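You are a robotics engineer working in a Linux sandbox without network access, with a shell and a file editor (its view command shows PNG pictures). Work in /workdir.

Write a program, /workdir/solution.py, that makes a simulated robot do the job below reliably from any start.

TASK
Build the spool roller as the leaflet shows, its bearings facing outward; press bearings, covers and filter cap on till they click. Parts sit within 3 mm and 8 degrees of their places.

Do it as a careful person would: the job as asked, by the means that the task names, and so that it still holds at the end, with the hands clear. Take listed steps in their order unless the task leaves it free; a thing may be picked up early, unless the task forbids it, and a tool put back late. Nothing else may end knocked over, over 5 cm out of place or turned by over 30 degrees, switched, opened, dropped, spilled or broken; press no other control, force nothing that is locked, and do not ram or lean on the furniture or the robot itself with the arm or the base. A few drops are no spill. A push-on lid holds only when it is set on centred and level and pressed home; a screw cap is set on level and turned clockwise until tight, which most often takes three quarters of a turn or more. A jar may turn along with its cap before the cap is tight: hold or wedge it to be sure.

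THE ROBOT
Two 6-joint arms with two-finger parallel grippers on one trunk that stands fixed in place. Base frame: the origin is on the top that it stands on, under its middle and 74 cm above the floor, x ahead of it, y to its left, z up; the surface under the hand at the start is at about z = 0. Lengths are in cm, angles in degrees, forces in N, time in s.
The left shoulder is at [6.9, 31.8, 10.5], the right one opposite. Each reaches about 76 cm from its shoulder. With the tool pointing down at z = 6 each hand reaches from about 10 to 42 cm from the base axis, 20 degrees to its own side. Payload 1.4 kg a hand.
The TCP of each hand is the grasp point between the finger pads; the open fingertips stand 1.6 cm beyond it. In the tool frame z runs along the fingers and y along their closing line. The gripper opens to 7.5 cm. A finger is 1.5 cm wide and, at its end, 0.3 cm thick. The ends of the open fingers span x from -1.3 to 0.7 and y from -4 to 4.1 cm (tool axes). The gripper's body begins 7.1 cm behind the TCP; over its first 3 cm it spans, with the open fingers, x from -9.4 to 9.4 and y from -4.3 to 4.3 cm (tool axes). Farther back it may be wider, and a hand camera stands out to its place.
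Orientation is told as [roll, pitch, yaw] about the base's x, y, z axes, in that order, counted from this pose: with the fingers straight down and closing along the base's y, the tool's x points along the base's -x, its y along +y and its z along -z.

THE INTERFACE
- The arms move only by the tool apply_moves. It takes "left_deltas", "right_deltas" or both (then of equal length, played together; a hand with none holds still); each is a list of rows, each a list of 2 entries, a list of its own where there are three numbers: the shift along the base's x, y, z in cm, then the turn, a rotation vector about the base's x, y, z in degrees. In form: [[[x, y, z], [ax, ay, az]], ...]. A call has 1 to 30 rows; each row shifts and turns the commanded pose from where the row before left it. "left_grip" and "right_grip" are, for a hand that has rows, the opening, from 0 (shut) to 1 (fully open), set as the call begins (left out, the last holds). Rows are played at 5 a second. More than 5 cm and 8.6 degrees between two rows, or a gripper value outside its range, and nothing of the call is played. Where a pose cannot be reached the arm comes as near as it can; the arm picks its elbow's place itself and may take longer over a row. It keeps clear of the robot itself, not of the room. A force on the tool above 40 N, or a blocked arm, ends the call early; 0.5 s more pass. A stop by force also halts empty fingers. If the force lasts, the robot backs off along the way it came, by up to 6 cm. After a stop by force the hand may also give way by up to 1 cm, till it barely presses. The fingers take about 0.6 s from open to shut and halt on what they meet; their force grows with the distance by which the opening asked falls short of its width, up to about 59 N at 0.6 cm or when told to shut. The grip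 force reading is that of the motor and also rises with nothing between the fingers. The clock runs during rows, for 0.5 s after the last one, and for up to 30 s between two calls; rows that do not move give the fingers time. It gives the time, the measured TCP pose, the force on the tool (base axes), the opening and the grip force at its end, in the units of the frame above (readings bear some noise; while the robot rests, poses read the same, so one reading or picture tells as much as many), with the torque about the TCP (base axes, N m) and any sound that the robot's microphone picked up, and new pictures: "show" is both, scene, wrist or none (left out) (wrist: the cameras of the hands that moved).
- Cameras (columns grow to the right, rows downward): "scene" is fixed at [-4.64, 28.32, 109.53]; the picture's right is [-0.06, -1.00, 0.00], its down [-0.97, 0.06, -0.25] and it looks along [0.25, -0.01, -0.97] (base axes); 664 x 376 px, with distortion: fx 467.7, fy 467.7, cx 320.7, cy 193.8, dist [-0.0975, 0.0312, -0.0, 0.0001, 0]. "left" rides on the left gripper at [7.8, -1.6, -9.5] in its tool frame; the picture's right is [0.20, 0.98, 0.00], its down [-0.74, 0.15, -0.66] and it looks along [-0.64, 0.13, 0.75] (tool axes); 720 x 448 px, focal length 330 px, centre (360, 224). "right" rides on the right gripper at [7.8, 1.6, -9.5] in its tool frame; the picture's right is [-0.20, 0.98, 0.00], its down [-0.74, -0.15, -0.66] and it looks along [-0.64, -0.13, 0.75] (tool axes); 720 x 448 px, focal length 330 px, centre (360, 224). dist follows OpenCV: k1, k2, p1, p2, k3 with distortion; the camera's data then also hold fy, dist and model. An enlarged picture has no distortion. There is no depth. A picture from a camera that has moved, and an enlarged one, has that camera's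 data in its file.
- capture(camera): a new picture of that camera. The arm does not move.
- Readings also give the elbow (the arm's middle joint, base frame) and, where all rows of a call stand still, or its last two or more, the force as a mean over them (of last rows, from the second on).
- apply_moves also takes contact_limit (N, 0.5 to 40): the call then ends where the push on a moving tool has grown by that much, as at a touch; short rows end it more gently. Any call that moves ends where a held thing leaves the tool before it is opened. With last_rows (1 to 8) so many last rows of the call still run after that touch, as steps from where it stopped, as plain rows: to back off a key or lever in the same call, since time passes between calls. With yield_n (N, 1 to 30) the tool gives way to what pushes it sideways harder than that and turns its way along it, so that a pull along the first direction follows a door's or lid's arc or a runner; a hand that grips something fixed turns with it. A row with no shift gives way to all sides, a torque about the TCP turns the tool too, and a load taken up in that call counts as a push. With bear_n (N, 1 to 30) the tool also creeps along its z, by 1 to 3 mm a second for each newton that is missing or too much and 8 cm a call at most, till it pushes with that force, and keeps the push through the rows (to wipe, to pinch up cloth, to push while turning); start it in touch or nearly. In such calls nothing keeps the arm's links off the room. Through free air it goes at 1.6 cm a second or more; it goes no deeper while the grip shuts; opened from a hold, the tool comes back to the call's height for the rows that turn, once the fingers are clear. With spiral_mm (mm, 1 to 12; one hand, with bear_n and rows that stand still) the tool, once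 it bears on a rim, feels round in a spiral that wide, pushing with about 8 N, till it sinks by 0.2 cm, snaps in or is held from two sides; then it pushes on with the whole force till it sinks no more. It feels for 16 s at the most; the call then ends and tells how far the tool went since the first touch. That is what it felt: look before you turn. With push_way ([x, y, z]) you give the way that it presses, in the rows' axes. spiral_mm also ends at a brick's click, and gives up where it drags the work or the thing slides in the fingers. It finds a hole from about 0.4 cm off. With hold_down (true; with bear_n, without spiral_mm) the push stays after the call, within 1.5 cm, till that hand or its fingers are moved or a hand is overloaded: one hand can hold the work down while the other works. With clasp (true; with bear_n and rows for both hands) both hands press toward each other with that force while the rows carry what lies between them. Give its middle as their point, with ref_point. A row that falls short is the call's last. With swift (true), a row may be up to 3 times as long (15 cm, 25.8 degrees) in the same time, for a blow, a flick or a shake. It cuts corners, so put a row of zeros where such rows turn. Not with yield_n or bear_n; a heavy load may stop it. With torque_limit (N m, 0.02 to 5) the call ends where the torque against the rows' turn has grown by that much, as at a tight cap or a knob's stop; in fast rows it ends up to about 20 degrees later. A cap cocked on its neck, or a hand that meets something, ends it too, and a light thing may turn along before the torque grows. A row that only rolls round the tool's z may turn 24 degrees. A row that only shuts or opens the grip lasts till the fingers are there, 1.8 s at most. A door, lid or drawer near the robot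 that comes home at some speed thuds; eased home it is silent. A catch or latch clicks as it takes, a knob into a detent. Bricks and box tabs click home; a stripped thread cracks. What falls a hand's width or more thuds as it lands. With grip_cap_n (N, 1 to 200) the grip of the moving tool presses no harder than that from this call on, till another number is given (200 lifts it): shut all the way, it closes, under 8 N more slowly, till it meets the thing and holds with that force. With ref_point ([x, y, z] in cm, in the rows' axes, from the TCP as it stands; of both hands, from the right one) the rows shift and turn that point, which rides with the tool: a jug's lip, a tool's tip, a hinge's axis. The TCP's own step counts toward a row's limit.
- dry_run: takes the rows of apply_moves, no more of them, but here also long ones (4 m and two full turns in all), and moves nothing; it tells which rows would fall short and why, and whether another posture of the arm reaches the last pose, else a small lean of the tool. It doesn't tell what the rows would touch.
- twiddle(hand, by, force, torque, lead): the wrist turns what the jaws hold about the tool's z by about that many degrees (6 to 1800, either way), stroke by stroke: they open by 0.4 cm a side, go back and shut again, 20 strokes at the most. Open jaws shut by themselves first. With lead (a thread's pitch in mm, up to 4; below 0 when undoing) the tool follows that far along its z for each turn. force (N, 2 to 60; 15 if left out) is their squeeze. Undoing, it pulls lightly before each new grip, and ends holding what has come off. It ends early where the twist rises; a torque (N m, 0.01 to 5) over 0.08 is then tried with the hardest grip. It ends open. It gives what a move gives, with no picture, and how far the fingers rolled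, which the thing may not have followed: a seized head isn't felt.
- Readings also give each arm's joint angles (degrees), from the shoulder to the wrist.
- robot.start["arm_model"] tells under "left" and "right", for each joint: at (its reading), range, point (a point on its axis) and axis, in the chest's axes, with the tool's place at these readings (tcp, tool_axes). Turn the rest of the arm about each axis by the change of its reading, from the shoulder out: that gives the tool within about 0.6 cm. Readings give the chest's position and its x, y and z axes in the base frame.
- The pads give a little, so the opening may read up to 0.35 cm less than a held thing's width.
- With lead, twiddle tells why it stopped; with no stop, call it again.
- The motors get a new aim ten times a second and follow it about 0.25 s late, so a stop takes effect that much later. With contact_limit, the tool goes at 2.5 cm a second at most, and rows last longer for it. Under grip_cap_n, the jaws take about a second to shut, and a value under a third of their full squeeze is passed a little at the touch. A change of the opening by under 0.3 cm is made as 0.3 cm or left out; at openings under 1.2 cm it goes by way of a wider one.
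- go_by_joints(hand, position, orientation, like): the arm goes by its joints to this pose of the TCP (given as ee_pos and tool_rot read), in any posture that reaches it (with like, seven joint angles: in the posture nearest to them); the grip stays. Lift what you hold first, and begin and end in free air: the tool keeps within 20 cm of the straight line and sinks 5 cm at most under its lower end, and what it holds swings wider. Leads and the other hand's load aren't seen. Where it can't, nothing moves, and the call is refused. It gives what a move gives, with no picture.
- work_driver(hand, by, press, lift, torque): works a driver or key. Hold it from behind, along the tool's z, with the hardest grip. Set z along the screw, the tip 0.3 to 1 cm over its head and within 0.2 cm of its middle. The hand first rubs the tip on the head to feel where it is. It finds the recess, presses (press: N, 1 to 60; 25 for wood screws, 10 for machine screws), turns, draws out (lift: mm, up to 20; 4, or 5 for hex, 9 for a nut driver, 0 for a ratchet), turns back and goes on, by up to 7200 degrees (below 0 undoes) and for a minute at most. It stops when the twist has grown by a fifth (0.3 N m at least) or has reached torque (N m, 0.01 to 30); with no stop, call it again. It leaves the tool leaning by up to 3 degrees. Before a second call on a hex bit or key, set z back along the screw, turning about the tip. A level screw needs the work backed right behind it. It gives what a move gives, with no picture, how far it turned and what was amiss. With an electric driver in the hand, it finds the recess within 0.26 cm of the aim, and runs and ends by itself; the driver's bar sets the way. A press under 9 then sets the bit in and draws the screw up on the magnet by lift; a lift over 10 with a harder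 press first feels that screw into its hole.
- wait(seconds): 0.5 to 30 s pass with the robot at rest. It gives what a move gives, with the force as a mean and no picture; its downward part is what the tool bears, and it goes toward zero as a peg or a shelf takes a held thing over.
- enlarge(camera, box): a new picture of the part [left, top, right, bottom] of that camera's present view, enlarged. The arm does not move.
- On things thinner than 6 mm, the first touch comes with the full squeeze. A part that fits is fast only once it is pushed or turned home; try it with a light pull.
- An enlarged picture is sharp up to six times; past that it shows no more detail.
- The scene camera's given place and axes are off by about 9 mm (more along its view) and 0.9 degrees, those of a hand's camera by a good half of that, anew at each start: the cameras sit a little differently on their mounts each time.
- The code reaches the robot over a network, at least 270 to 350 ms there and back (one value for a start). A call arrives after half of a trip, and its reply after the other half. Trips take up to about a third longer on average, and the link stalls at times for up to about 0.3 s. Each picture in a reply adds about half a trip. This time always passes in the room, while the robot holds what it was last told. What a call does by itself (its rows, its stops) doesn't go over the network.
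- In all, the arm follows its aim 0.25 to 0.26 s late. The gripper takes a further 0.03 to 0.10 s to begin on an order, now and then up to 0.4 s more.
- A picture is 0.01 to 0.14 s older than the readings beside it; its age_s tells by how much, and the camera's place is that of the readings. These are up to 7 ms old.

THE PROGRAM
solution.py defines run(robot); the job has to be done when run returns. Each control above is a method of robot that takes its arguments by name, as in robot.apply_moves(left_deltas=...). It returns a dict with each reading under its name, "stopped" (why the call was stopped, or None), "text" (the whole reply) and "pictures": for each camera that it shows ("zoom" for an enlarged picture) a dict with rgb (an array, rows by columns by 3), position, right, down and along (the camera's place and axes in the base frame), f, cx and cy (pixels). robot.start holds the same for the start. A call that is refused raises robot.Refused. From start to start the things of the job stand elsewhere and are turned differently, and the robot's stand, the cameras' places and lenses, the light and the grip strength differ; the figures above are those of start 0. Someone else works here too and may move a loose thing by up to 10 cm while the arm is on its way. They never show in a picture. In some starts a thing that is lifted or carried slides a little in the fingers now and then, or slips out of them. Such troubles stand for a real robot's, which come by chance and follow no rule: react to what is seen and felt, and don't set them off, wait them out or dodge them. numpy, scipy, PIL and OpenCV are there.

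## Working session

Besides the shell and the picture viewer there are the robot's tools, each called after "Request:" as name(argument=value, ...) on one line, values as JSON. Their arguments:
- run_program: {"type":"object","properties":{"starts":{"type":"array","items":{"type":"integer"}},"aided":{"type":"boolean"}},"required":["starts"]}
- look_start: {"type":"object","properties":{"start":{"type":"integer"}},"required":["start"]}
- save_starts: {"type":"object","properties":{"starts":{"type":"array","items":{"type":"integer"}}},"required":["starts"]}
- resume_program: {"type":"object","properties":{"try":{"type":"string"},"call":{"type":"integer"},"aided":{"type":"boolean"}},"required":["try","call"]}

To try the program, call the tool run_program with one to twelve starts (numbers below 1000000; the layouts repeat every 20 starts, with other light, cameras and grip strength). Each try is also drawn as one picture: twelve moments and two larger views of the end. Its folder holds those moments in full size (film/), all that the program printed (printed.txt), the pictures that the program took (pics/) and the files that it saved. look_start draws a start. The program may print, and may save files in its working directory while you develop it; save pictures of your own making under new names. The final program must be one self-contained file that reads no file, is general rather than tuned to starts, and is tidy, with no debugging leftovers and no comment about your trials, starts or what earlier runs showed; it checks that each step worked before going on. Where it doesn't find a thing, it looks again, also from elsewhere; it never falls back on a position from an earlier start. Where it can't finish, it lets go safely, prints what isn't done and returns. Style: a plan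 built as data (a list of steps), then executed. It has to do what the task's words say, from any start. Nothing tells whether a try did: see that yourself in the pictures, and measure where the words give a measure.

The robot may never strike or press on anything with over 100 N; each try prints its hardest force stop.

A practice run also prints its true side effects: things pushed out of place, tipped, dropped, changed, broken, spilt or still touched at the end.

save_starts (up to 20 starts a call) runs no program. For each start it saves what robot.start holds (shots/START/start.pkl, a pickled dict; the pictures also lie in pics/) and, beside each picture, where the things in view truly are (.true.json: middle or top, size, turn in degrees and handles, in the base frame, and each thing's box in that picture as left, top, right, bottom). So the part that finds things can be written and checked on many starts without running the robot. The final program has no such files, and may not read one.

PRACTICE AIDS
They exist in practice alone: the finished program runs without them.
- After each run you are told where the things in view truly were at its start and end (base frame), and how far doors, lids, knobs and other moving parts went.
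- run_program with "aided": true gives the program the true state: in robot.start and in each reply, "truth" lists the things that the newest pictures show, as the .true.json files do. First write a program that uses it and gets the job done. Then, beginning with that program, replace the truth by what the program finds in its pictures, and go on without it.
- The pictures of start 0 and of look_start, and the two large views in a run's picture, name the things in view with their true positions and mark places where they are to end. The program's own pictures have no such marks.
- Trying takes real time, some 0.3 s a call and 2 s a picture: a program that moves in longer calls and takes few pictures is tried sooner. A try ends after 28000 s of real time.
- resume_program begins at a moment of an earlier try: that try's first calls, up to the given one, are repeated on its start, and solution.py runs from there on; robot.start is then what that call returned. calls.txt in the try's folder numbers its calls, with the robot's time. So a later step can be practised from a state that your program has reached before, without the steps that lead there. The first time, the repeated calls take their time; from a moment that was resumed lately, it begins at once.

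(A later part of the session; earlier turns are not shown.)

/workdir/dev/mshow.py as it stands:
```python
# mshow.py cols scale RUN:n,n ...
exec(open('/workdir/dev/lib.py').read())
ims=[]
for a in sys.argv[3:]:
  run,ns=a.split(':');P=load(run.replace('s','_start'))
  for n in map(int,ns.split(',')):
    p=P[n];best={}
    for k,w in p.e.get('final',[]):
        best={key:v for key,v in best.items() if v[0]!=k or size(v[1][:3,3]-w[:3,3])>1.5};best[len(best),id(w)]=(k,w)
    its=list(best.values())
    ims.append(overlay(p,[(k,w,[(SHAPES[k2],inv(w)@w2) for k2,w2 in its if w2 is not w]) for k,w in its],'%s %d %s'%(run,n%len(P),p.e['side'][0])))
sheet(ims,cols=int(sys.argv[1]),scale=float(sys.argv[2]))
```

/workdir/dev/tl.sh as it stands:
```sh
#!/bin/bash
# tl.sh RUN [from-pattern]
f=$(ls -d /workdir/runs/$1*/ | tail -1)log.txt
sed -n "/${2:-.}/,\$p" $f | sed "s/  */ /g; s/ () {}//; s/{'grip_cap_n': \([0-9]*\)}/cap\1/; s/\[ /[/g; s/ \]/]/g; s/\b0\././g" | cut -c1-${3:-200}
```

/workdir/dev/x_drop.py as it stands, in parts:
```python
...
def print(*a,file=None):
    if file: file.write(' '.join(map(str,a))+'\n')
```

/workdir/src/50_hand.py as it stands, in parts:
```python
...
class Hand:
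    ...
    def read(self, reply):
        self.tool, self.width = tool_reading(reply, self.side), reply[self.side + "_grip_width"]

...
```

Request:
run_program(starts=[20,22,23,25,26,29], aided=true)

```text
start 20: the program ran to its end; ended at 655 s after 273 calls; force stops 0; side effects: none; picture: runs/025_start20/film.png
truly, at the start (base frame, cm): roller cheek middle [20.0, 43.8, 1.8], turned -3.0 degrees; roller cheek middle [35.5, 47.5, 2.6], turned -90.0 degrees; filter cup middle [39.6, 61.3, 2.2], turned 123.0 degrees; felt plug middle [42.1, 49.9, 1.3], turned 112.0 degrees; skate bearing middle [24.3, 9.0, 2.0], turned -90.0 degrees; skate bearing middle [24.3, 3.3, 2.0], turned -90.0 degrees; bearing cover middle [36.6, 6.8, 2.2], turned 95.0 degrees; skate bearing middle [24.3, -2.4, 2.0], turned -90.0 degrees; skate bearing middle [24.3, -8.1, 2.0], turned -90.0 degrees; bearing cover middle [36.4, -10.5, 1.5], turned -22.0 degrees; filter cap middle [33.2, 59.8, 2.0], turned -145.0 degrees; blue shorts middle [43.9, -27.2, 3.2], its own corners (two of the hem, then the upper outer ends) [[39.9, -32.0, 0.1], [50.9, -30.1, 0.1], [52.6, -32.3, 2.6], [39.6, -36.3, 0.5]], the middle of its top edge [52.4, -28.0, 4.5], 19% lying open; cheek board middle [30.8, 51.5, 0.8], turned -90.0 degrees; yellow t-shirt middle [42.9, 77.6, 3.5], its own corners (two of the hem, then the upper outer ends) [[36.9, 75.2, 0.1], [42.0, 79.9, 0.1], [53.5, 76.5, 0.1], [45.4, 73.7, 0.1]], the middle of its top edge [44.5, 75.5, 7.7], 17% lying open; bearing board middle [30.8, 0.5, 1.0], turned -90.0 degrees; roller base middle [28.8, 26.0, 2.3], turned -90.0 degrees
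truly, at the end (base frame, cm): roller cheek middle [8.2, 14.6, 1.4], turned 76.0 degrees; roller cheek middle [25.7, 28.8, 3.5], turned -90.0 degrees; filter cup middle [39.6, 61.3, 2.2], turned 123.0 degrees; felt plug middle [42.1, 49.9, 1.3], turned 112.0 degrees; skate bearing middle [24.2, 9.0, 2.0], turned -95.0 degrees; skate bearing middle [24.3, 3.3, 2.0], turned -90.0 degrees; bearing cover middle [36.6, 6.8, 2.2], turned 95.0 degrees; skate bearing middle [24.3, -2.4, 2.0], turned -90.0 degrees; skate bearing middle [24.3, -8.1, 2.0], turned -90.0 degrees; bearing cover middle [36.4, -10.5, 1.5], turned -22.0 degrees; filter cap middle [33.2, 59.8, 2.0], turned -145.0 degrees; roller base middle [28.8, 26.0, 2.3], turned -90.0 degrees; cheek board middle [30.8, 51.5, 0.8], turned -90.0 degrees; blue shorts middle [43.9, -27.2, 3.2], its own corners (two of the hem, then the upper outer ends) [[39.9, -32.0, 0.1], [50.9, -30.1, 0.1], [52.6, -32.3, 2.6], [39.6, -36.3, 0.5]], the middle of its top edge [52.4, -28.0, 4.5], 19% lying open; bearing board middle [30.8, 0.5, 1.0], turned -90.0 degrees; roller leaflet middle [57.0, 30.9, 13.3], turned -88.0 degrees

start 22: the program ran to its end; ended at 2701 s after 1575 calls; force stops 0; side effects: none; picture: runs/025_start22/film.png
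truly, at the start (base frame, cm): roller cheek middle [25.4, 43.3, 2.6], turned -93.0 degrees; roller cheek middle [40.8, 41.5, 1.7], turned -95.0 degrees; filter cup middle [39.1, 58.9, 2.2], turned 140.0 degrees; felt plug middle [18.0, 47.3, 1.0], turned 89.0 degrees; skate bearing middle [24.5, 3.2, 2.0], turned -91.0 degrees; skate bearing middle [24.4, -2.5, 2.0], turned -91.0 degrees; bearing cover middle [35.0, 2.0, 2.0], turned -36.0 degrees; skate bearing middle [24.4, -8.2, 2.0], turned -91.0 degrees; skate bearing middle [24.3, -13.9, 2.0], turned -91.0 degrees; bearing cover middle [36.0, -14.9, 1.5], turned 157.0 degrees; filter cap middle [19.7, 55.7, 1.7], turned 126.0 degrees; blue shorts middle [43.9, -32.2, 3.2], its own corners (two of the hem, then the upper outer ends) [[39.9, -37.0, 0.1], [50.9, -35.1, 0.1], [52.6, -37.3, 2.6], [39.6, -41.3, 0.5]], the middle of its top edge [52.4, -33.0, 4.5], 19% lying open; roller base middle [28.8, 21.0, 2.3], turned -90.0 degrees; roller leaflet middle [56.9, 18.0, 13.3], turned -96.0 degrees; cheek board middle [30.3, 47.0, 0.8], turned -93.0 degrees; bearing board middle [30.9, -5.4, 1.0], turned -91.0 degrees
truly, at the end (base frame, cm): roller cheek middle [25.9, 23.8, 3.4], turned -90.0 degrees; roller cheek middle [32.2, 23.8, 3.4], turned 90.0 degrees; filter cup middle [29.1, 14.0, 5.0], turned -45.0 degrees; felt plug middle [29.1, 14.0, 6.2], turned 129.0 degrees; skate bearing middle [32.3, 19.3, 4.2], turned 93.0 degrees; skate bearing middle [25.8, 19.3, 4.2], turned -145.0 degrees; bearing cover middle [24.8, 23.8, 4.1], turned 90.0 degrees; skate bearing middle [32.3, 28.3, 4.2], turned -90.0 degrees; skate bearing middle [25.8, 28.3, 4.2], turned -93.0 degrees; bearing cover middle [33.3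, 23.8, 4.1], turned 90.0 degrees; filter cap middle [29.1, 14.0, 6.9], turned 122.0 degrees; cheek board middle [30.3, 47.0, 0.8], turned -93.0 degrees; roller base middle [29.1, 21.0, 2.3], turned -90.0 degrees; blue shorts middle [43.9, -32.2, 3.2], its own corners (two of the hem, then the upper outer ends) [[39.9, -37.0, 0.1], [50.9, -35.1, 0.1], [52.6, -37.3, 2.6], [39.6, -41.3, 0.5]], the middle of its top edge [52.4, -33.0, 4.5], 19% lying open; bearing board middle [31.2, -5.4, 1.0], turned -90.0 degrees; roller leaflet middle [56.9, 18.0, 13.3], turned -96.0 degrees

start 23: the program ran to its end; ended at 664 s after 315 calls; force stops 0; side effects: none; picture: runs/025_start23/film.png
truly, at the start (base frame, cm): roller cheek middle [22.4, 52.6, 1.8], turned 0.0 degrees; roller cheek middle [38.6, 46.0, 2.5], turned -49.0 degrees; filter cup middle [36.8, 60.0, 2.2], turned -90.0 degrees; felt plug middle [21.6, 46.2, 2.1], turned 171.0 degrees; skate bearing middle [24.3, 7.6, 2.0], turned -91.0 degrees; skate bearing middle [24.2, 1.9, 2.0], turned -91.0 degrees; bearing cover middle [30.2, -9.4, 1.5], turned -115.0 degrees; skate bearing middle [24.1, -3.8, 2.0], turned -91.0 degrees; skate bearing middle [24.0, -9.5, 2.0], turned -91.0 degrees; bearing cover middle [41.9, 4.6, 1.7], turned 171.0 degrees; filter cap middle [27.3, 63.5, 2.0], turned -16.0 degrees; blue shorts middle [43.9, -27.2, 3.2], its own corners (two of the hem, then the upper outer ends) [[39.9, -32.0, 0.1], [50.9, -30.1, 0.1], [52.6, -32.3, 2.6], [39.6, -36.3, 0.5]], the middle of its top edge [52.4, -28.0, 4.5], 19% lying open; cheek board middle [30.8, 51.5, 0.8], turned -90.0 degrees; yellow t-shirt middle [42.9, 77.6, 3.5], its own corners (two of the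 hem, then the upper outer ends) [[36.9, 75.2, 0.1], [42.0, 79.9, 0.1], [53.5, 76.5, 0.1], [45.4, 73.7, 0.1]], the middle of its top edge [44.5, 75.5, 7.7], 17% lying open; bearing board middle [30.6, -1.0, 1.0], turned -91.0 degrees; roller base middle [28.8, 26.0, 2.3], turned -90.0 degrees
truly, at the end (base frame, cm): roller cheek middle [17.6, -6.4, 2.5], turned 96.0 degrees; roller cheek middle [25.7, 28.8, 3.5], turned -90.0 degrees; filter cup middle [36.8, 60.0, 2.2], turned -90.0 degrees; felt plug middle [21.6, 46.2, 2.1], turned 171.0 degrees; skate bearing middle [24.3, 7.6, 2.0], turned -91.0 degrees; skate bearing middle [24.2, 1.9, 2.0], turned -91.0 degrees; bearing cover middle [30.2, -9.4, 1.5], turned -115.0 degrees; skate bearing middle [24.1, -3.8, 2.0], turned -91.0 degrees; skate bearing middle [24.0, -9.5, 2.0], turned -91.0 degrees; bearing cover middle [41.9, 4.6, 1.7], turned 171.0 degrees; filter cap middle [27.3, 63.5, 2.0], turned -16.0 degrees; roller base middle [28.8, 26.0, 2.3], turned -90.0 degrees; cheek board middle [30.8, 51.5, 0.8], turned -90.0 degrees; blue shorts middle [43.9, -27.2, 3.2], its own corners (two of the hem, then the upper outer ends) [[39.9, -32.0, 0.1], [50.9, -30.1, 0.1], [52.6, -32.3, 2.6], [39.6, -36.3, 0.5]], the middle of its top edge [52.4, -28.0, 4.5], 19% lying open; bearing board middle [30.6, -1.0, 1.0], turned -91.0 degrees; roller leaflet middle [60.3, 27.5, 13.3], turned -90.0 degrees

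start 25: the program ran to its end; ended at 411 s after 177 calls; force stops 0; side effects: none; picture: runs/025_start25/film.png
truly, at the start (base frame, cm): roller cheek middle [20.6, 44.0, 1.9], turned 152.0 degrees; roller cheek middle [36.3, 42.2, 2.6], turned -91.0 degrees; filter cup middle [37.7, 54.3, 2.2], turned -32.0 degrees; felt plug middle [28.8, 34.3, 2.1], turned 63.0 degrees; skate bearing middle [24.3, 4.0, 2.0], turned -90.0 degrees; skate bearing middle [24.3, -1.7, 2.0], turned -90.0 degrees; bearing cover middle [34.4, 1.5, 2.2], turned 147.0 degrees; skate bearing middle [24.3, -7.4, 2.0], turned -90.0 degrees; skate bearing middle [24.3, -13.1, 2.0], turned -90.0 degrees; bearing cover middle [39.2, -12.5, 1.5], turned 131.0 degrees; filter cap middle [32.3, 59.1, 2.0], turned -1.0 degrees; blue shorts middle [43.9, -32.2, 3.2], its own corners (two of the hem, then the upper outer ends) [[39.9, -37.0, 0.1], [50.9, -35.1, 0.1], [52.6, -37.3, 2.6], [39.6, -41.3, 0.5]], the middle of its top edge [52.4, -33.0, 4.5], 19% lying open; roller leaflet middle [56.6, 25.9, 13.3], turned -86.0 degrees; roller base middle [28.8, 21.0, 2.3], turned -90.0 degrees; cheek board middle [30.5, 46.6, 0.8], turned -86.0 degrees; bearing board middle [30.8, -4.5, 1.0], turned -90.0 degrees
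truly, at the end (base frame, cm): roller cheek middle [15.2, 4.8, 2.4], turned -6.0 degrees; roller cheek middle [15.6, 1.2, 1.0], turned 36.0 degrees; filter cup middle [37.7, 54.3, 2.2], turned -32.0 degrees; felt plug middle [28.8, 34.3, 2.1], turned 63.0 degrees; skate bearing middle [24.3, 4.0, 2.0], turned -90.0 degrees; bearing cover middle [34.4, 1.5, 2.2], turned 147.0 degrees; skate bearing middle [24.3, -7.4, 2.0], turned -90.0 degrees; skate bearing middle [24.3, -13.1, 2.0], turned -90.0 degrees; bearing cover middle [39.2, -12.5, 1.5], turned 131.0 degrees; filter cap middle [32.3, 59.1, 2.0], turned -1.0 degrees; cheek board middle [30.5, 46.6, 0.8], turned -86.0 degrees; roller base middle [28.8, 21.0, 2.3], turned -90.0 degrees; blue shorts middle [43.9, -32.2, 3.2], its own corners (two of the hem, then the upper outer ends) [[39.9, -37.0, 0.1], [50.9, -35.1, 0.1], [52.6, -37.3, 2.6], [39.6, -41.3, 0.5]], the middle of its top edge [52.4, -33.0, 4.5], 19% lying open; bearing board middle [30.8, -4.5, 1.0], turned -90.0 degrees; roller leaflet middle [56.6, 25.9, 13.3], turned -86.0 degrees

start 26: the program ran to its end; ended at 1927 s after 1054 calls; force stops 0; side effects: none; picture: runs/025_start26/film.png
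truly, at the start (base frame, cm): roller cheek middle [22.5, 32.7, 1.8], turned -1.0 degrees; roller cheek middle [35.8, 39.4, 2.6], turned 60.0 degrees; filter cup middle [40.5, 49.3, 2.2], turned 6.0 degrees; felt plug middle [24.0, 41.9, 2.1], turned 1.0 degrees; skate bearing middle [24.3, -1.0, 2.0], turned -90.0 degrees; skate bearing middle [24.3, -6.7, 2.0], turned -90.0 degrees; bearing cover middle [36.5, -12.3, 1.9], turned 144.0 degrees; skate bearing middle [24.3, -12.4, 2.0], turned -90.0 degrees; skate bearing middle [24.3, -18.1, 2.0], turned -90.0 degrees; bearing cover middle [32.9, -20.8, 1.5], turned -178.0 degrees; filter cap middle [29.1, 55.3, 1.7], turned -142.0 degrees; blue shorts middle [43.9, -37.2, 3.2], its own corners (two of the hem, then the upper outer ends) [[39.9, -42.0, 0.1], [50.9, -40.1, 0.1], [52.6, -42.3, 2.6], [39.6, -46.3, 0.5]], the middle of its top edge [52.4, -38.0, 4.5], 19% lying open; cheek board middle [30.8, 41.7, 0.8], turned -91.0 degrees; roller leaflet middle [55.7, 18.9, 13.3], turned -81.0 degrees; roller base middle [28.8, 16.0, 2.3], turned -90.0 degrees; bearing board middle [30.8, -9.5, 1.0], turned -90.0 degrees
truly, at the end (base frame, cm): roller cheek middle [31.9, 18.8, 3.4], turned 90.0 degrees; roller cheek middle [25.6, 18.8, 3.4], turned -90.0 degrees; filter cup middle [28.7, 9.1, 5.0], turned -76.0 degrees; felt plug middle [28.8, 9.1, 6.2], turned -130.0 degrees; skate bearing middle [32.0, 14.3, 4.2], turned -81.0 degrees; skate bearing middle [25.5, 23.3, 4.2], turned -121.0 degrees; bearing cover middle [33.0, 18.8, 4.1], turned 90.0 degrees; skate bearing middle [32.0, 23.3, 4.2], turned -90.0 degrees; skate bearing middle [25.5, 14.3, 4.2], turned -88.0 degrees; bearing cover middle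 [24.5, 18.8, 4.1], turned -90.0 degrees; filter cap middle [28.7, 9.1, 6.9], turned -20.0 degrees; cheek board middle [30.8, 41.7, 0.8], turned -91.0 degrees; bearing board middle [30.8, -9.5, 1.0], turned -90.0 degrees; roller base middle [28.8, 16.0, 2.3], turned -90.0 degrees; blue shorts middle [43.9, -37.2, 3.2], its own corners (two of the hem, then the upper outer ends) [[39.9, -42.0, 0.1], [50.9, -40.1, 0.1], [52.6, -42.3, 2.6], [39.6, -46.3, 0.5]], the middle of its top edge [52.4, -38.0, 4.5], 19% lying open; roller leaflet middle [55.7, 18.9, 13.3], turned -81.0 degrees

start 29: the program ran to its end; ended at 2273 s after 1266 calls; force stops 0; side effects: none; picture: runs/025_start29/film.png
truly, at the start (base frame, cm): roller cheek middle [26.0, 47.5, 2.6], turned -90.0 degrees; roller cheek middle [39.4, 49.2, 2.3], turned 160.0 degrees; filter cup middle [29.9, 66.3, 1.4], turned 112.0 degrees; felt plug middle [36.6, 39.3, 2.1], turned -58.0 degrees; skate bearing middle [24.3, 9.0, 2.0], turned -90.0 degrees; skate bearing middle [24.3, 3.3, 2.0], turned -90.0 degrees; bearing cover middle [38.1, -6.5, 1.5], turned 131.0 degrees; skate bearing middle [24.3, -2.4, 2.0], turned -90.0 degrees; skate bearing middle [24.3, -8.1, 2.0], turned -90.0 degrees; bearing cover middle [38.7, 7.4, 2.1], turned 68.0 degrees; filter cap middle [20.0, 47.5, 1.7], turned 169.0 degrees; blue shorts middle [43.9, -27.2, 3.2], its own corners (two of the hem, then the upper outer ends) [[39.9, -32.0, 0.1], [50.9, -30.1, 0.1], [52.6, -32.3, 2.6], [39.6, -36.3, 0.5]], the middle of its top edge [52.4, -28.0, 4.5], 19% lying open; roller base middle [28.8, 26.0, 2.3], turned -90.0 degrees; roller leaflet middle [59.1, 22.0, 13.3], turned -91.0 degrees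; cheek board middle [30.8, 51.5, 0.8], turned -90.0 degrees; bearing board middle [30.8, 0.5, 1.0], turned -90.0 degrees
truly, at the end (base frame, cm): roller cheek middle [32.0, 28.7, 3.4], turned 89.0 degrees; roller cheek middle [25.7, 28.9, 3.4], turned -91.0 degrees; filter cup middle [28.7, 19.1, 5.0], turned -165.0 degrees; felt plug middle [28.8, 19.1, 6.2], turned 146.0 degrees; skate bearing middle [32.2, 33.2, 4.2], turned -92.0 degrees; skate bearing middle [25.7, 33.4, 4.2], turned -86.0 degrees; bearing cover middle [24.6, 28.9, 4.1], turned 89.0 degrees; skate bearing middle [32.1, 24.2, 4.2], turned -96.0 degrees; skate bearing middle [25.6, 24.4, 4.2], turned -85.0 degrees; bearing cover middle [33.1, 28.7, 4.1], turned 89.0 degrees; filter cap middle [28.7, 19.1, 6.9], turned 125.0 degrees; roller base middle [28.8, 26.0, 2.3], turned -91.0 degrees; cheek board middle [30.8, 51.5, 0.8], turned -90.0 degrees; blue shorts middle [43.9, -27.2, 3.2], its own corners (two of the hem, then the upper outer ends) [[39.9, -32.0, 0.1], [50.9, -30.1, 0.1], [52.6, -32.3, 2.6], [39.6, -36.3, 0.5]], the middle of its top edge [52.4, -28.0, 4.5], 19% lying open; bearing board middle [30.9, 0.5, 1.0], turned -90.0 degrees; roller leaflet middle [59.1, 22.0, 13.3], turned -91.0 degrees
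```

```bash
cd /workdir; cat > dev/d.sh <<'E'
#!/bin/bash
for r in /workdir/runs/$1*; do echo "== ${r##*/}"; grep -E "^(DROPPED|SETBACK|RESULT|SETDOWN|[A-Za-z]*Error)" $r/log.txt | sed 's/SETBACK the [a-z]* slipped out.*/slip/; s/SETBACK //; s/the //g; s/DROPPED //; s/RESULT \(.*\) True/OK \1\n/; s/[][(),]//g' | cut -c1-60 | uniq -c | sed 's/^ *1 //; s/^ *\([0-9]*\) \([a-z]\)/\1x \2/' | tr '\n' '|' | sed 's/||/\n/g; s/|slip//g'; echo; done
E
chmod +x dev/d.sh; dev/d.sh 025
```

```text
== 025_start20
19.9 44.1 1.8 8 -3.0|35.6 47.3 2.6 0 -91.0|OK near cheek
15.3 1.0 6.3 78 -67.0|2x cheek could not be gripped as it lay|11x left hand fell short|RESULT far cheek False|
== 025_start22
cheek is not where it was|16.7 4.8 1.0 0 53.0|16.6 4.9 1.0 0 53.0|OK near cheek
45.2 36.0 1.0 0 -95.0|15.7 3.8 1.5 4 0.0|fingers did not close on cheek as they should|OK far cheek
20.5 2.8 0.9 34 138.0|OK first near bearing
20.4 2.8 0.9 34 138.0|OK second near bearing
16.9 5.8 4.4 28 -78.0|OK near cover
22.7 2.4 1.2 180 -111.0|2x right hand does not get to bearing|first far bearing has fallen off|OK first far bearing
2x right hand does not get to bearing|24.5 -6.9 1.7 147 134.0|left hand does not get to bearing|OK second far bearing
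2x right hand does not get to cover|16.1 2.7 0.7 0 118.0|17.9 2.3 0.7 0 103.0|OK far cover
39.5 58.7 2.2 0 139.0|OK filter cup
17.5 47.4 1.0 90 90.0|stopped in row 2 right hand: held thing left tool; commanded|stopped in row 7 left hand: held thing left tool; commanded |2x plug does not show in right hand|SETDOWN right|2x plug does not show in left hand|SETDOWN left|OK felt plug
25.6 54.9 2.0 180 41.0|SETDOWN right|OK filter cap

== 025_start23
38.8 45.6 2.4 15 -49.0|15.8 1.4 6.3 75 -36.0|left camera does not show cheek in other hand|2x cheek does not show in left hand|SETDOWN left|OK near cheek
fingers did not close on cheek as they should|17.6 -6.4 2.5 90 96.0|RESULT far cheek False|
== 025_start25
15.6 1.2 1.0 0 36.0|15.2 4.8 2.4 13 -6.0|RESULT near cheek False|
== 025_start26
fingers did not close on cheek as they should|35.8 39.5 2.6 0 60.0|14.6 2.6 1.0 0 -39.0|OK near cheek
fingers did not close on cheek as they should|14.6 1.7 1.0 0 -26.0|14.5 1.8 1.0 0 -27.0|OK far cheek
24.3 -12.5 2.0 0 -91.0|OK first near bearing
OK second near bearing
18.2 3.6 0.7 0 24.0|18.1 3.4 0.7 0 28.0|OK near cover
24.3 -12.4 2.0 0 -91.0|OK first far bearing
24.3 -12.5 2.0 0 -91.0|OK second far bearing
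17.2 3.3 0.7 0 41.0|OK far cover
39.1 48.8 2.2 60 -6.0|cup does not show in left hand|OK filter cup
OK felt plug
28.9 47.9 2.0 180 134.0|SETDOWN right|OK filter cap

== 025_start29
14.9 1.7 1.0 0 71.0|fingers did not close on cheek as they should|OK near cheek
stopped in row 11 left hand: held thing left tool; commanded|cheek does not show in left hand|SETDOWN left|17.2 0.2 1.5 4 56.0|fingers did not close on cheek as they should|17.0 0.1 1.5 5 47.0|OK far cheek
22.1 -0.4 1.2 0 98.0|OK first near bearing|      2 |OK second near bearing
17.3 2.6 1.1 6 62.0|38.1 -6.5 1.5 0 130.0|OK near cover
16.0 6.4 0.4 180 -172.0|OK first far bearing
13.4 1.3 0.4 0 54.0|OK second far bearing
17.4 2.3 1.0 17 69.0|18.3 1.7 0.7 0 88.0|OK far cover
30.1 66.4 1.4 60 111.0|OK filter cup
36.5 39.3 2.1 0 -58.0|OK felt plug
14.9 47.8 1.2 180 11.0|SETDOWN right|OK filter cap
```

```bash
cd /workdir; dev/tl.sh 025_start20 "begin far cheek" 420 | grep -vE "^ (fit|pic|locate)|identify (cup|plug|cap|bear|cover)" | sed -n '/^DROP /,$p' | sed 's/ err \[[^]]*\]//' | head -62
```

```text
DROP cheek right [15.86 1.51 10.17]
 #174 t332 r 2 (1.29,) cap200 [16.6 -2.22 12.99] F [.1 .4 1.4] w 1.32 .0 
DROPPED [([15.3, 1.0, 6.3], 78, -67.0)]
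SETBACK the cheek slipped out of the right hand
 SETBACK in play the cheek slipped out of the right hand 
===== CHECKPOINT 177 begin far cheek
 #178 t340 r 13 (1.5,) {} [15.98 1.65 11.16] F [-.9 -1.7 -.8] w 1.51 .0 
 identify cheek sure .80 at [13.85 7.74 1.92] tilt 133
 #180 t345 r 9 (1.5,) {} [13.9 7.92 11.13] F [1.7 3.2 1.1] w 1.51 .1 
 identify cheek sure .76 at [14.22 8.11 1.74] tilt 132
 identify cheek sure .80 at [14.23 8.09 1.82] tilt 132
 #183 t354 r 21 (.3,) {} [17.44 1.49 6.52] F [.6 1.8 -.3] w .19 .0 
 follow cheek sure .85 at [13.73 7.58 2.3] tilt 133 moved [-.5 -.51 .48 .39 -.17 -.18]
 #185 t357 r 5 [17.03 .85 2.74] F [.6 .5 .1] w .19 .1 
 #186 t361 r 18 () {'contact_limit': 8} [13.54 6.31 2.75] F [. -1.9 -.2] w .19 .0 
 #187 t364 r 7 [13.53 6.23 6.82] F [-.2 -1.7 -1.1] w .19 .1 
SETBACK the cheek could not be gripped as it lay
===== CHECKPOINT 187 begin far cheek
 #188 t368 r 19 (1.5,) {} [13.75 7.73 11.35] F [. -.7 -.6] w 1.51 .0 
 identify cheek sure .78 at [11.63 13.18 2.1] tilt 132
 #190 t374 r 15 (None,) {} [19.03 -26.96 13.79] F [.3 .6 -.5] w 1.51 .1 
 #191 t378 l 12 (1.5,) {} [11.5 13.17 11.1] F [-.2 -.4 -.3] w 1.51 .0 
 identify cheek sure .74 at [11.71 13.11 1.48] tilt 132
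 identify cheek sure .64 at [11.7 13.09 1.57] tilt 133
 #194 t385 l 4 (.3,) {} [15.29 7.81 6.36] F [.3 .7 -.1] w .22 .1 
 follow cheek sure .74 at [12.16 13.3 1.66] tilt 133 moved [.46 .21 .08 .44 .02 .6]
 #196 t388 l 6 [16.02 7.53 2.31] F [-.9 .2 .3] w .22 .0 
 #197 t389 l 2 [16.05 7.7 2.15] F [.1 .5 -.4] w .22 .1 
 #198 t394 l 18 () {'contact_limit': 8} [10.41 10.62 1.98] F [1.1 -.3 .1] w .22 .1 
 #199 t396 l 7 [10.25 10.81 6.21] F [.1 -.3 -.7] w .22 .1 
SETBACK the cheek could not be gripped as it lay
===== CHECKPOINT 199 begin far cheek
 #200 t397 l 3 (1.5,) {} [12.17 12.99 10.76] F [-.8 -.5 .3] w 1.51 .0 
 identify cheek sure .70 at [8.98 14.48 1.63] tilt 133
 identify cheek sure .59 at [8.96 14.48 1.71] tilt 133
ROUTE cheek [('l', 11, 'tab'), ('r', 21, 'wing'), ('l', 0, 'mount')] cpu 5
TAKE left cheek tab [8.96 14.48 1.71]
 #203 t415 l 28 (2.0,) {} [3.78 16.16 7.8] F [-.7 . 1.2] w 2.02 .0 
 follow cheek sure .51 at [9.63 14.55 1.43] tilt 133 moved [.68 .07 -.28 3.82 -1.21 .31]
SETBACK the left hand fell short
 SETBACK in play the left hand fell short left hand out of reach, approached as far as the arm can: row 3 (row 3: the arm would meet the robot's body; short by .7 cm and 1.0 degrees)
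 #206 t419 l 2 [4.55 15.74 7.14] F [-.4 1. .1] w 2.02 .1 
===== CHECKPOINT 206 begin far cheek
 #207 t424 l 17 (1.5,) {} [9.8 14.42 11.05] F [-.8 -.5 1.] w 1.51 .1 
 identify cheek sure .73 at [8.89 14.34 1.57] tilt 133
 identify cheek sure .66 at [8.87 14.34 1.68] tilt 133
ROUTE cheek [('l', 11, 'tab'), ('r', 21, 'wing'), ('l', 0, 'mount')] cpu 6
TAKE left cheek tab [8.87 14.34 1.68]
 #210 t439 l 23 (2.0,) {} [3.73 16.15 7.41] F [.4 .5 -1.1] w 2.02 .1 
 follow cheek sure .50 at [9.62 14.52 1.43] tilt 133 moved [.75 .18 -.25 3.8 -1.15 .48]
SETBACK the left hand fell short
 SETBACK in play the left hand fell short left hand out of reach, approached as far as the arm can: row 2 (row 2: the arm would meet the robot's body; short by .4 cm and .0 degrees)
 #213 t443 l 3 [4.61 15.69 7.08] F [-.2 .3 -.8] w 2.02 .1 
===== CHECKPOINT 213 begin far cheek
 #214 t449 l 23 (1.5,) {} [9.68 14.23 11.03] F [-.5 .3 .3] w 1.51 .1 
 identify cheek sure .72 at [8.9 14.38 1.59] tilt 133
 identify cheek sure .67 at [8.88 14.37 1.69] tilt 133
ROUTE cheek [('l', 11, 'tab'), ('r', 21, 'wing'), ('l', 0, 'mount')] cpu 5
TAKE left cheek tab [8.88 14.37 1.69]
 #217 t462 l 16 (2.0,) {} [3.84 16.08 7.54] F [1.8 -.5 .5] w 2.02 .1 
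 follow cheek sure .51 at [9.61 14.55 1.43] tilt 133 moved [.73 .18 -.26 3.66 -1.15 .33]
SETBACK the left hand fell short
```

```bash
cd /workdir && for s in 22 23 26 29; do dev/tl.sh 025_start$s . 200 | grep -B7 "SETBACK the fingers did not" | grep -E "pic|follow|fit|cap40" | tail -n 30 | sed 's/ err \[[^]]*\]//; s/ moved.*//' | tr '\n' '|' | sed 's/\(cap40[^|]*\)|/\1\n/g' | sed "s/^/$s /"; done; dev/tl.sh 025_start22 . 200 | grep -B12 -m1 "does not get to"; dev/tl.sh 025_start22 . 300 | grep -A7 -m1 "SETBACK stopped"
```

```text
22  pic 79 right f 629| follow cheek sure .52 at [15.32 5.1 1.44] tilt 3| pic 80 right f 639| follow cheek sure .51 at [15.26 4.8 1.43] tilt 3| #202 t376 r 2 (0,) cap40 [19.66 4.57 3.57] F [-.5 -.6 2.1] w 1.06 39.0 
23  pic 83 left f 655| follow cheek sure .52 at [22.56 52.46 1.45] tilt 6| pic 84 left f 652| follow cheek sure .54 at [22.58 52.48 1.5] tilt 6| #197 t361 l 2 (0,) cap40 [17.9 52.8 2.94] F [-.3 -1. -.2] w 1.07 33.8 
26  pic 13 left f 648| follow cheek sure .54 at [22.74 33.37 .91] tilt 2| #32 t72 l 2 (0,) cap40 [27.36 33.25 2.94] F [1.1 -.1 2.9] w 1.05 32.0 
26  follow cheek sure .62 at [14.56 4.22 .91] tilt 3| pic 65 right f 646| follow cheek sure .60 at [14.46 4.17 .9] tilt 3| #158 t293 r 2 (0,) cap40 [18. 1.23 2.64] F [.8 3.2 1.3] w 1.07 32.0 
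29  pic 21 right f 713| follow cheek sure .51 at [13.62 3.61 .41] tilt 3| #64 t130 r 2 (0,) cap40 [14.81 7.98 2.73] F [.4 .1 2.7] w 1.06 36.9 
29  pic 79 right f 605| follow cheek sure .56 at [16.02 2.55 1.22] tilt 7| #204 t402 r 2 (0,) cap40 [18.5 6.17 3.74] F [. -.2 .9] w 1.06 37.5 
 #644 t1106 r 2 [19.07 3.21 2.55] err [-.46 .05 1.01] F [-2.9 -2.2 5.3] w 3.61 .2 
 #645 t1108 r 2 [19.09 3.21 2.53] err [-.49 .07 .96] F [-2.7 -4.5 4.9] w 3.61 .2 
 #646 t1109 r 2 [19.1 3.21 2.54] err [-.51 .09 .96] F [-3.8 -1.5 5.] w 3.61 .8 
 #647 t1110 r 2 [19.11 3.21 2.55] err [-.51 .09 .97] F [-4.2 -.8 4.7] w 3.61 .9 
 pic 254 right f 1551
 follow bearing sure .61 at [20.02 3.09 1.1] tilt 32 moved [.02 -.05 -.04 -.43 -.27 .2]
 #649 t1112 r 2 [19.11 3.21 2.55] err [-.52 .14 1.01] F [-2.8 -.7 5.3] w 3.61 .3 
 #650 t1113 r 2 [19.11 3.21 2.54] err [-.52 .17 .99] F [-4.4 -1. 5.7] w 3.61 .0 
 #651 t1114 r 2 [19.11 3.22 2.54] err [-.52 .19 .99] F [-3.4 -2. 4.8] w 3.61 .0 
 #652 t1116 r 2 [19.11 3.21 2.55] err [-.51 .2 1.] F [-3.7 -.8 4.8] w 3.61 .4 
 pic 255 right f 1551
 follow bearing sure .61 at [20.02 3.09 1.09] tilt 32 moved [-. . -.01 -.47 .21 .09]
SETBACK the right hand does not get to the bearing
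SETBACK stopped in row 2 (right hand): the held thing left the tool; the commanded pose is now the measured one
 SETBACK in play stopped in row 2 (right hand): the held thing left the tool; the commanded pose is now the measured one stopped in row 2 (right hand): the held thing left the tool; the commanded pose is now the measured one
SETBACK stopped in row 7 (left hand): the held thing left the tool; the commanded pose is now the measured one
 SETBACK in play stopped in row 7 (left hand): the held thing left the tool; the commanded pose is now the measured one stopped in row 7 (left hand): the held thing left the tool; the commanded pose is now the measured one
===== CHECKPOINT 1404 begin felt plug
 pic 528 right f 1340
 locate pinched plug sure .12 at [32.01 1.22 12.94] tilt 89 moved [-.17 .4 .17 -2.16 -.47 .95]
 locate pinched plug sure .20 at [32.16 1.37 12.81] tilt 90 moved [-.01 .55 .05 -2.76 -.15 -.65]
```

```bash
cd /workdir && for r in 025_start22 024_start39; do dev/tl.sh $r . 130 | grep -v "^ fit" | grep -B30 -m1 "bearing has fallen off" | sed 's/ err \[[^]]*\]//'| grep -vE "l 2 \[" ; echo; done
```

```text
 pic 295 left f 330
OFF [-.04 -.16 1.69] [1.7 -.72 .52] true-est [.08 .07 .06]
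 pic 296 left f 330
OFF [-.04 .03 1.62] [-1.32 .08 -.09] true-est [.05 .02 .06]
 #756 t1286 l 8 [32.56 18.41 6.6] F [1.7 . .8] w .65 30.3 
 pic 297 left f 330
OFF [-.12 -.21 .84] [-1.43 -.24 .04] true-est [.05 -.01 .13]
===== CHECKPOINT 757 is in first far bearing
 #759 t1289 l 2 (1.15,) cap200 [32.58 18.49 6.63] F [-.6 .4 -1.] w 1.14 .0 
 #760 t1291 l 7 [32.38 18.69 10.84] F [-2.1 .9 -1.8] w 1.14 .0 
===== CHECKPOINT 760 press first far bearing
 #761 t1293 l 2 (3.43,) {} [31.53 18.68 10.65] F [1.4 -.7 .4] w 3.46 .0 
 pic 298 left f 330
 #763 t1295 l 2 (3.43,) {} [32.06 18.47 9.17] F [-.1 .2 -.7] w 3.46 .1 
 pic 299 left f 330
 #765 t1297 l 4 [32.11 18.51 6.84] F [. -.4 1.6] w 3.46 .1 
 #769 t1302 l 2 () {'opening': 1.6500000000000001} [31.86 18.58 6.58] F [.5 .2 .4] w 1.63 .1 
 #770 t1304 l 5 [31.95 18.62 6.24] F [.6 .1 1.1] w 1.63 .1 
 #771 t1305 l 2 (0,) cap200 [31.58 18.66 6.27] F [-.6 -.8 1.5] w .61 51.7 
 #772 t1306 l 2 (2.83,) cap200 [31.83 18.61 6.28] F [.3 .2 .7] w 2.77 .0 
 #773 t1308 l 7 [31.9 18.6 10.28] F [.8 .2 -.7] w 2.77 .0 
SETBACK the first far bearing has fallen off

 #328 t579 l 4 [23.32 33.04 6.74] F [.9 .4 .2] w .65 44.5 
 pic 139 left f 330
OFF [-.02 .11 2.36] [-1.07 .21 .4] true-est [-.07 -.14 .]
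FEEL
 pic 140 left f 330
OFF [-.03 .02 1.66] [1.07 .01 -.13] true-est [-.05 -.1 .03]
 #335 t588 l 9 [24.65 32.91 6.62] F [-2.2 .5 -.3] w .65 45.0 
 #336 t592 l 15 [24.7 33.02 6.56] F [-1.7 -.5 -.2] w .65 44.9 
 #337 t596 l 15 [25.09 33. 6.65] F [.5 .4 -.4] w .65 44.9 
 pic 141 left f 330
OFF [-.12 -.2 .84] [1.51 .76 -.52] true-est [-.11 -.11 -.04]
===== CHECKPOINT 338 is in second near bearing
 #340 t599 l 2 (1.15,) cap200 [25.08 33.07 6.78] F [1. .3 .] w 1.12 .0 
 #341 t601 l 7 [24.91 32.85 11.01] F [. . -.9] w 1.12 .0 
===== CHECKPOINT 341 press second near bearing
 #342 t608 l 29 (3.43,) {} [26.1 32.73 10.95] F [-.3 .4 .9] w 3.42 .1 
 pic 142 left f 330
 #344 t616 l 30 (3.43,) {} [25.34 33.43 8.58] F [.7 -.5 .] w 3.42 .0 
 pic 143 left f 330
 #346 t618 l 4 [25.73 33.59 6.21] F [.4 -.2 .5] w 3.42 .1 
 #347 t620 l 2 () {'opening': 1.6500000000000001} [25.86 33.61 6.05] F [-3. .7 .6] w 1.62 .0 
 #348 t622 l 5 [25.88 33.61 5.89] F [-.7 2. 4.3] w 1.62 .2 
 #349 t623 l 2 (0,) cap200 [26.22 33.7 5.97] F [.5 .8 4.7] w .61 50.9 
 #350 t625 l 2 (2.83,) cap200 [26.27 33.72 6.02] F [. .4 -.4] w 2.81 .1 
 #351 t627 l 7 [25.84 33.52 9.74] F [-.2 -.3 .] w 2.81 .1 
SETBACK the second near bearing has fallen off
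```

```bash
cd /workdir && cat > dev/t_in.py <<'E'
import glob,re,sys
R={}
for d in sorted(glob.glob('/workdir/runs/%s_*'%sys.argv[1])):
    for m in re.finditer(r'OFF \[(.*?)\].*\n===== CHECKPOINT \d+ is in .*?(\w+)\n',open(d+'/log.txt').read()): R.setdefault(m[2],[]).append(int(100*float(m[1].split()[1 if m[2]=='cheek' else 2])))
for k in R: print(k,*sorted(R[k]))
E
python3 dev/t_in.py '02[45]'; dev/tl.sh 025_start22 "begin felt plug" 130 | grep -vE "^ (fit|pic|locate|identify|follow)" | sed 's/ err \[[^]]*\]//'| grep -vE "[lr] [0-9] \[" | sed -n '/^DROPPED/,/in hand felt/p' | cut -c1-100 | head -64
```

```text
cheek -19 -16 -13 -2 -1 -1 3 4 5 7 8 9 10 10 10 10 11 11 21 27 28 32
bearing 30 33 37 38 39 41 42 42 42 42 44 46 47 50 52 52 53 54 55 56 56 57 60 64 64 66 67 68 69 69 72 75 78 78 78 79 80 80 80 84 84 84
cover 13 15 15 16 16 16 16 16 16 16 17 18 18 19 21 23 25 25 25 31
cup 3 6 8 10 10 11 16 17
plug -21 -10 19 19 28 33 36 39
cap 27 28 28 28 30 30 41 47
DROPPED [([17.5, 47.4, 1.0], 90, 90.0)]
SETBACK the plug slipped out of the left hand
 SETBACK in play the plug slipped out of the left hand 
===== CHECKPOINT 1347 begin felt plug
 #1348 t2281 l 5 (1.5,) {} [17.27 48.48 10.81] F [-1.2 -1.6 -1.1] w 1.48 .1 
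ROUTE plug [('l', 79, 'side'), ('r', 48, 'bottom'), ('l', 0, 'mount')] cpu 4
TAKE left plug side [17.28 48.91 .85]
 #1351 t2289 l 4 (3.4,) {} [17.12 48.84 6.37] F [.6 1. .8] w 3.38 .1 
 #1357 t2297 l 2 (0,) cap4 [17.35 48.55 2.06] F [-.6 -.2 .9] w 1.67 6.4 
HELD left slip [.11 .09 -.07 -.38 .07 1.42]
 #1361 t2309 l 36 (None,) {} [13.35 8.55 7.11] F [.2 .4 .1] w 1.67 6.1 
HELD left slip [-.37 .16 .73 .22 3.94 1.63]
TAKE right plug bottom [13.87 8.03 5.56]
 #1363 t2314 r 13 (3.4,) {} [17.27 3.68 9.54] F [-.9 -.3 .2] w 3.46 .2 
 #1377 t2329 r 2 (0,) cap4 [15.89 8.68 7.66] F [-.6 . 1.2] w 1.82 5.0 
 #1380 t2332 l 2 (3.4,) cap200 [13.17 8.49 6.93] F [-.6 -1.4 -.1] w 3.38 .2 
 #1383 t2342 l 33 (None,) {} [19.02 35.06 13.89] F [.2 -.9 -.5] w 3.38 .0 
HELD right slip [-.36 .04 -.34 -2.45 1.34 1.56]
 #1385 t2348 r 14 (None,) {} [31.73 -1. 12.55] F [.1 .3 -.9] w 1.79 2.9 
HELD right slip [-.36 .04 -.33 -2.55 1.32 1.58]
TAKE left plug mount [32.3 .66 12.26]
 #1388 t2357 l 33 (3.4,) {} [32.12 7.18 12.69] F [.1 .2 .2] w 3.38 .0 
SETBACK stopped in row 2 (right hand): the held thing left the tool; the commanded pose is now the m
 SETBACK in play stopped in row 2 (right hand): the held thing left the tool; the commanded pose is 
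SETBACK stopped in row 7 (left hand): the held thing left the tool; the commanded pose is now the me
 SETBACK in play stopped in row 7 (left hand): the held thing left the tool; the commanded pose is n
===== CHECKPOINT 1404 begin felt plug
HELD right slip [-.12 .09 .16 -.55 -.43 .47]
ROUTE plug [('r', 48, 'bottom'), ('l', 2, 'mount')] cpu 4
 #1406 t2388 l 29 (None,) {} [19.02 35.07 13.84] F [-.1 -1.2 -.3] w .0 8.5 
 #1407 t2390 r 8 (None,) {} [23.58 -11.96 15.75] F [.4 1. .1] w 1.6 7.5 
SETBACK the plug does not show in the right hand
===== CHECKPOINT 1408 begin felt plug
SETBACK the plug does not show in the right hand
SETDOWN right
 #1410 t2398 r 25 (None,) {} [12.85 8. 6.88] F [-.5 -1.3 -.5] w 1.6 8.4 
 #1411 t2402 r 27 () {'contact_limit': 5} [12.78 7.96 4.69] F [-.7 -1.8 -.2] w 1.6 8.2 stopped in ro
 #1412 t2403 r 2 (2.8,) cap200 [12.8 7.98 4.68] F [1. -.8 .4] w 2.77 .1 
===== CHECKPOINT 1413 begin felt plug
 #1414 t2407 r 2 (1.5,) {} [12.7 7.73 10.49] F [.1 .2 -1.] w 1.48 .1 
ROUTE plug [('l', 1, 'mount')] cpu 4
 #1417 t2418 r 15 (None,) {} [19.17 -26.95 14.23] F [.5 .4 .7] w 1.48 .1 
TAKE left plug mount [12.59 7.13 1.77]
 #1418 t2422 l 15 (3.4,) {} [13.16 6.85 8.53] F [.5 .8 -.1] w 3.38 .1 
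 #1428 t2434 l 2 (0,) cap4 [12.84 5.24 3.46] F [-.8 .7 .] w 1.56 7.8 
SETBACK the plug does not show in the left hand
===== CHECKPOINT 1430 begin felt plug
SETBACK the plug does not show in the left hand
SETDOWN left
 #1432 t2440 l 9 (None,) {} [13. 7.97 6.27] F [.1 -.6 1.1] w 1.6 7.7 
 #1433 t2445 l 27 () {'contact_limit': 5} [12.98 8. 3.37] F [.3 .1 .] w 1.6 8.2 stopped in row 18 (l
 #1434 t2446 l 2 (2.8,) cap200 [12.98 8. 3.37] F [. . .6] w 2.77 .1 
===== CHECKPOINT 1435 begin felt plug
 #1436 t2452 l 14 (None,) {} [19.15 35.1 13.94] F [.9 -.6 .6] w 2.77 .2 
 #1437 t2456 r 15 (1.5,) {} [13.13 8.02 11.09] F [-.6 -.1 .1] w 1.48 .2 
ROUTE plug [('l', 1, 'mount')] cpu 0
 #1440 t2462 r 15 (None,) {} [18.99 -26.94 14.03] F [1.1 .4 .6] w 1.48 .1 
TAKE left plug mount [12.89 10.28 1.88]
 #1441 t2465 l 12 (3.4,) {} [12.97 9.91 8.61] F [-.1 -.2 1.1] w 3.38 .0 
 #1447 t2472 l 2 (0,) cap4 [13.21 8.37 3.34] F [.3 -.6 .9] w 1.56 7.9 
HELD left slip [.07 -.05 -.11 .62 -.07 .13]
===== CHECKPOINT 1449 in hand felt plug
DROPPED [([25.6, 54.9, 2.0], 180, 41.0)]
SETBACK the cap slipped out of the left hand
```

```bash
cd /workdir && dev/tl.sh 025_start22 "#1388 " 110 | sed 's/ err \[[^]]*\]//; s/ at \[[^]]*\]//' | awk '/^ (locate|fit)/{if(l++<1)print;next}{l=0;print}' | grep -vE "identify|follow" | head -26; grep -A1 -E "^ #(1407|1428|1447) " runs/025_start22/log.txt | grep pic;  grep -A2 -E "^ #(1428|1447) " runs/025_start22/log.txt | grep pic; grep -B9 "plug does not show" runs/024_start27/log.txt | grep pic; grep -B9 "cup does not show" runs/025_start26/log.txt | grep pic
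```

```text
 #1388 t2357 l 33 (3.4,) {} [32.12 7.18 12.69] F [.1 .2 .2] w 3.38 .0 
 pic 520 left f 620
 pic 521 right f 450
 fit pin+han match .89 moved [-.96 -.33 .59 -2.86 -5.26 -1.13]
 #1391 t2360 l 4 [31.17 4.57 12.81] F [.1 -.2 1.1] w 3.38 .1 
 pic 522 left f 734
 pic 523 right f 620
 fit pin+han match .94 moved [. .06 .16 -.23 .24 .53]
 #1394 t2363 l 4 [31.25 2.52 12.87] F [-1.5 -.1 -2.4] w 3.38 .0 
 #1395 t2364 l 2 [31.17 2.35 12.83] F [.4 .7 -.5] w 3.38 .0 
 #1396 t2365 l 2 [31.2 2.32 13.06] F [.3 -.7 -1.6] w 3.38 .0 
 #1397 t2366 l 2 [31.25 2.32 13.24] F [-.3 .4 1.6] w 3.38 .1 
 pic 524 left f 703
 pic 525 right f 773
 fit pin+han match .97 moved [.06 .03 .02 -.24 .37 .06]
 #1400 t2369 l 2 [31.3 2.39 13.04] F [-.4 .6 .3] w 3.38 .0 
 pic 526 left f 708
 pic 527 right f 777
 fit pin+han match .97 moved [.06 .09 .02 .04 -.02 .18]
SETBACK stopped in row 2 (right hand): the held thing left the tool; the commanded pose is now the measured on
 SETBACK in play stopped in row 2 (right hand): the held thing left the tool; the commanded pose is now the me
SETBACK stopped in row 7 (left hand): the held thing left the tool; the commanded pose is now the measured one
 SETBACK in play stopped in row 7 (left hand): the held thing left the tool; the commanded pose is now the mea
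===== CHECKPOINT 1404 begin felt plug
 pic 528 right f 1340
 locate pinched plug sure .12 tilt 89 moved [-.17 .4 .17 -2.16 -.47 .95]
  pic 529 right f 1348
  pic 537 left f 1354
  pic 544 left f 1342
  pic 330 left f 1217
  pic 333 left f 1284
```

```bash
cd /workdir && python3 dev/mshow.py 3 .55 025s22:526,527,528,529,537,544 024s27:330 025s26:333,334
```

```text
(no output)
```

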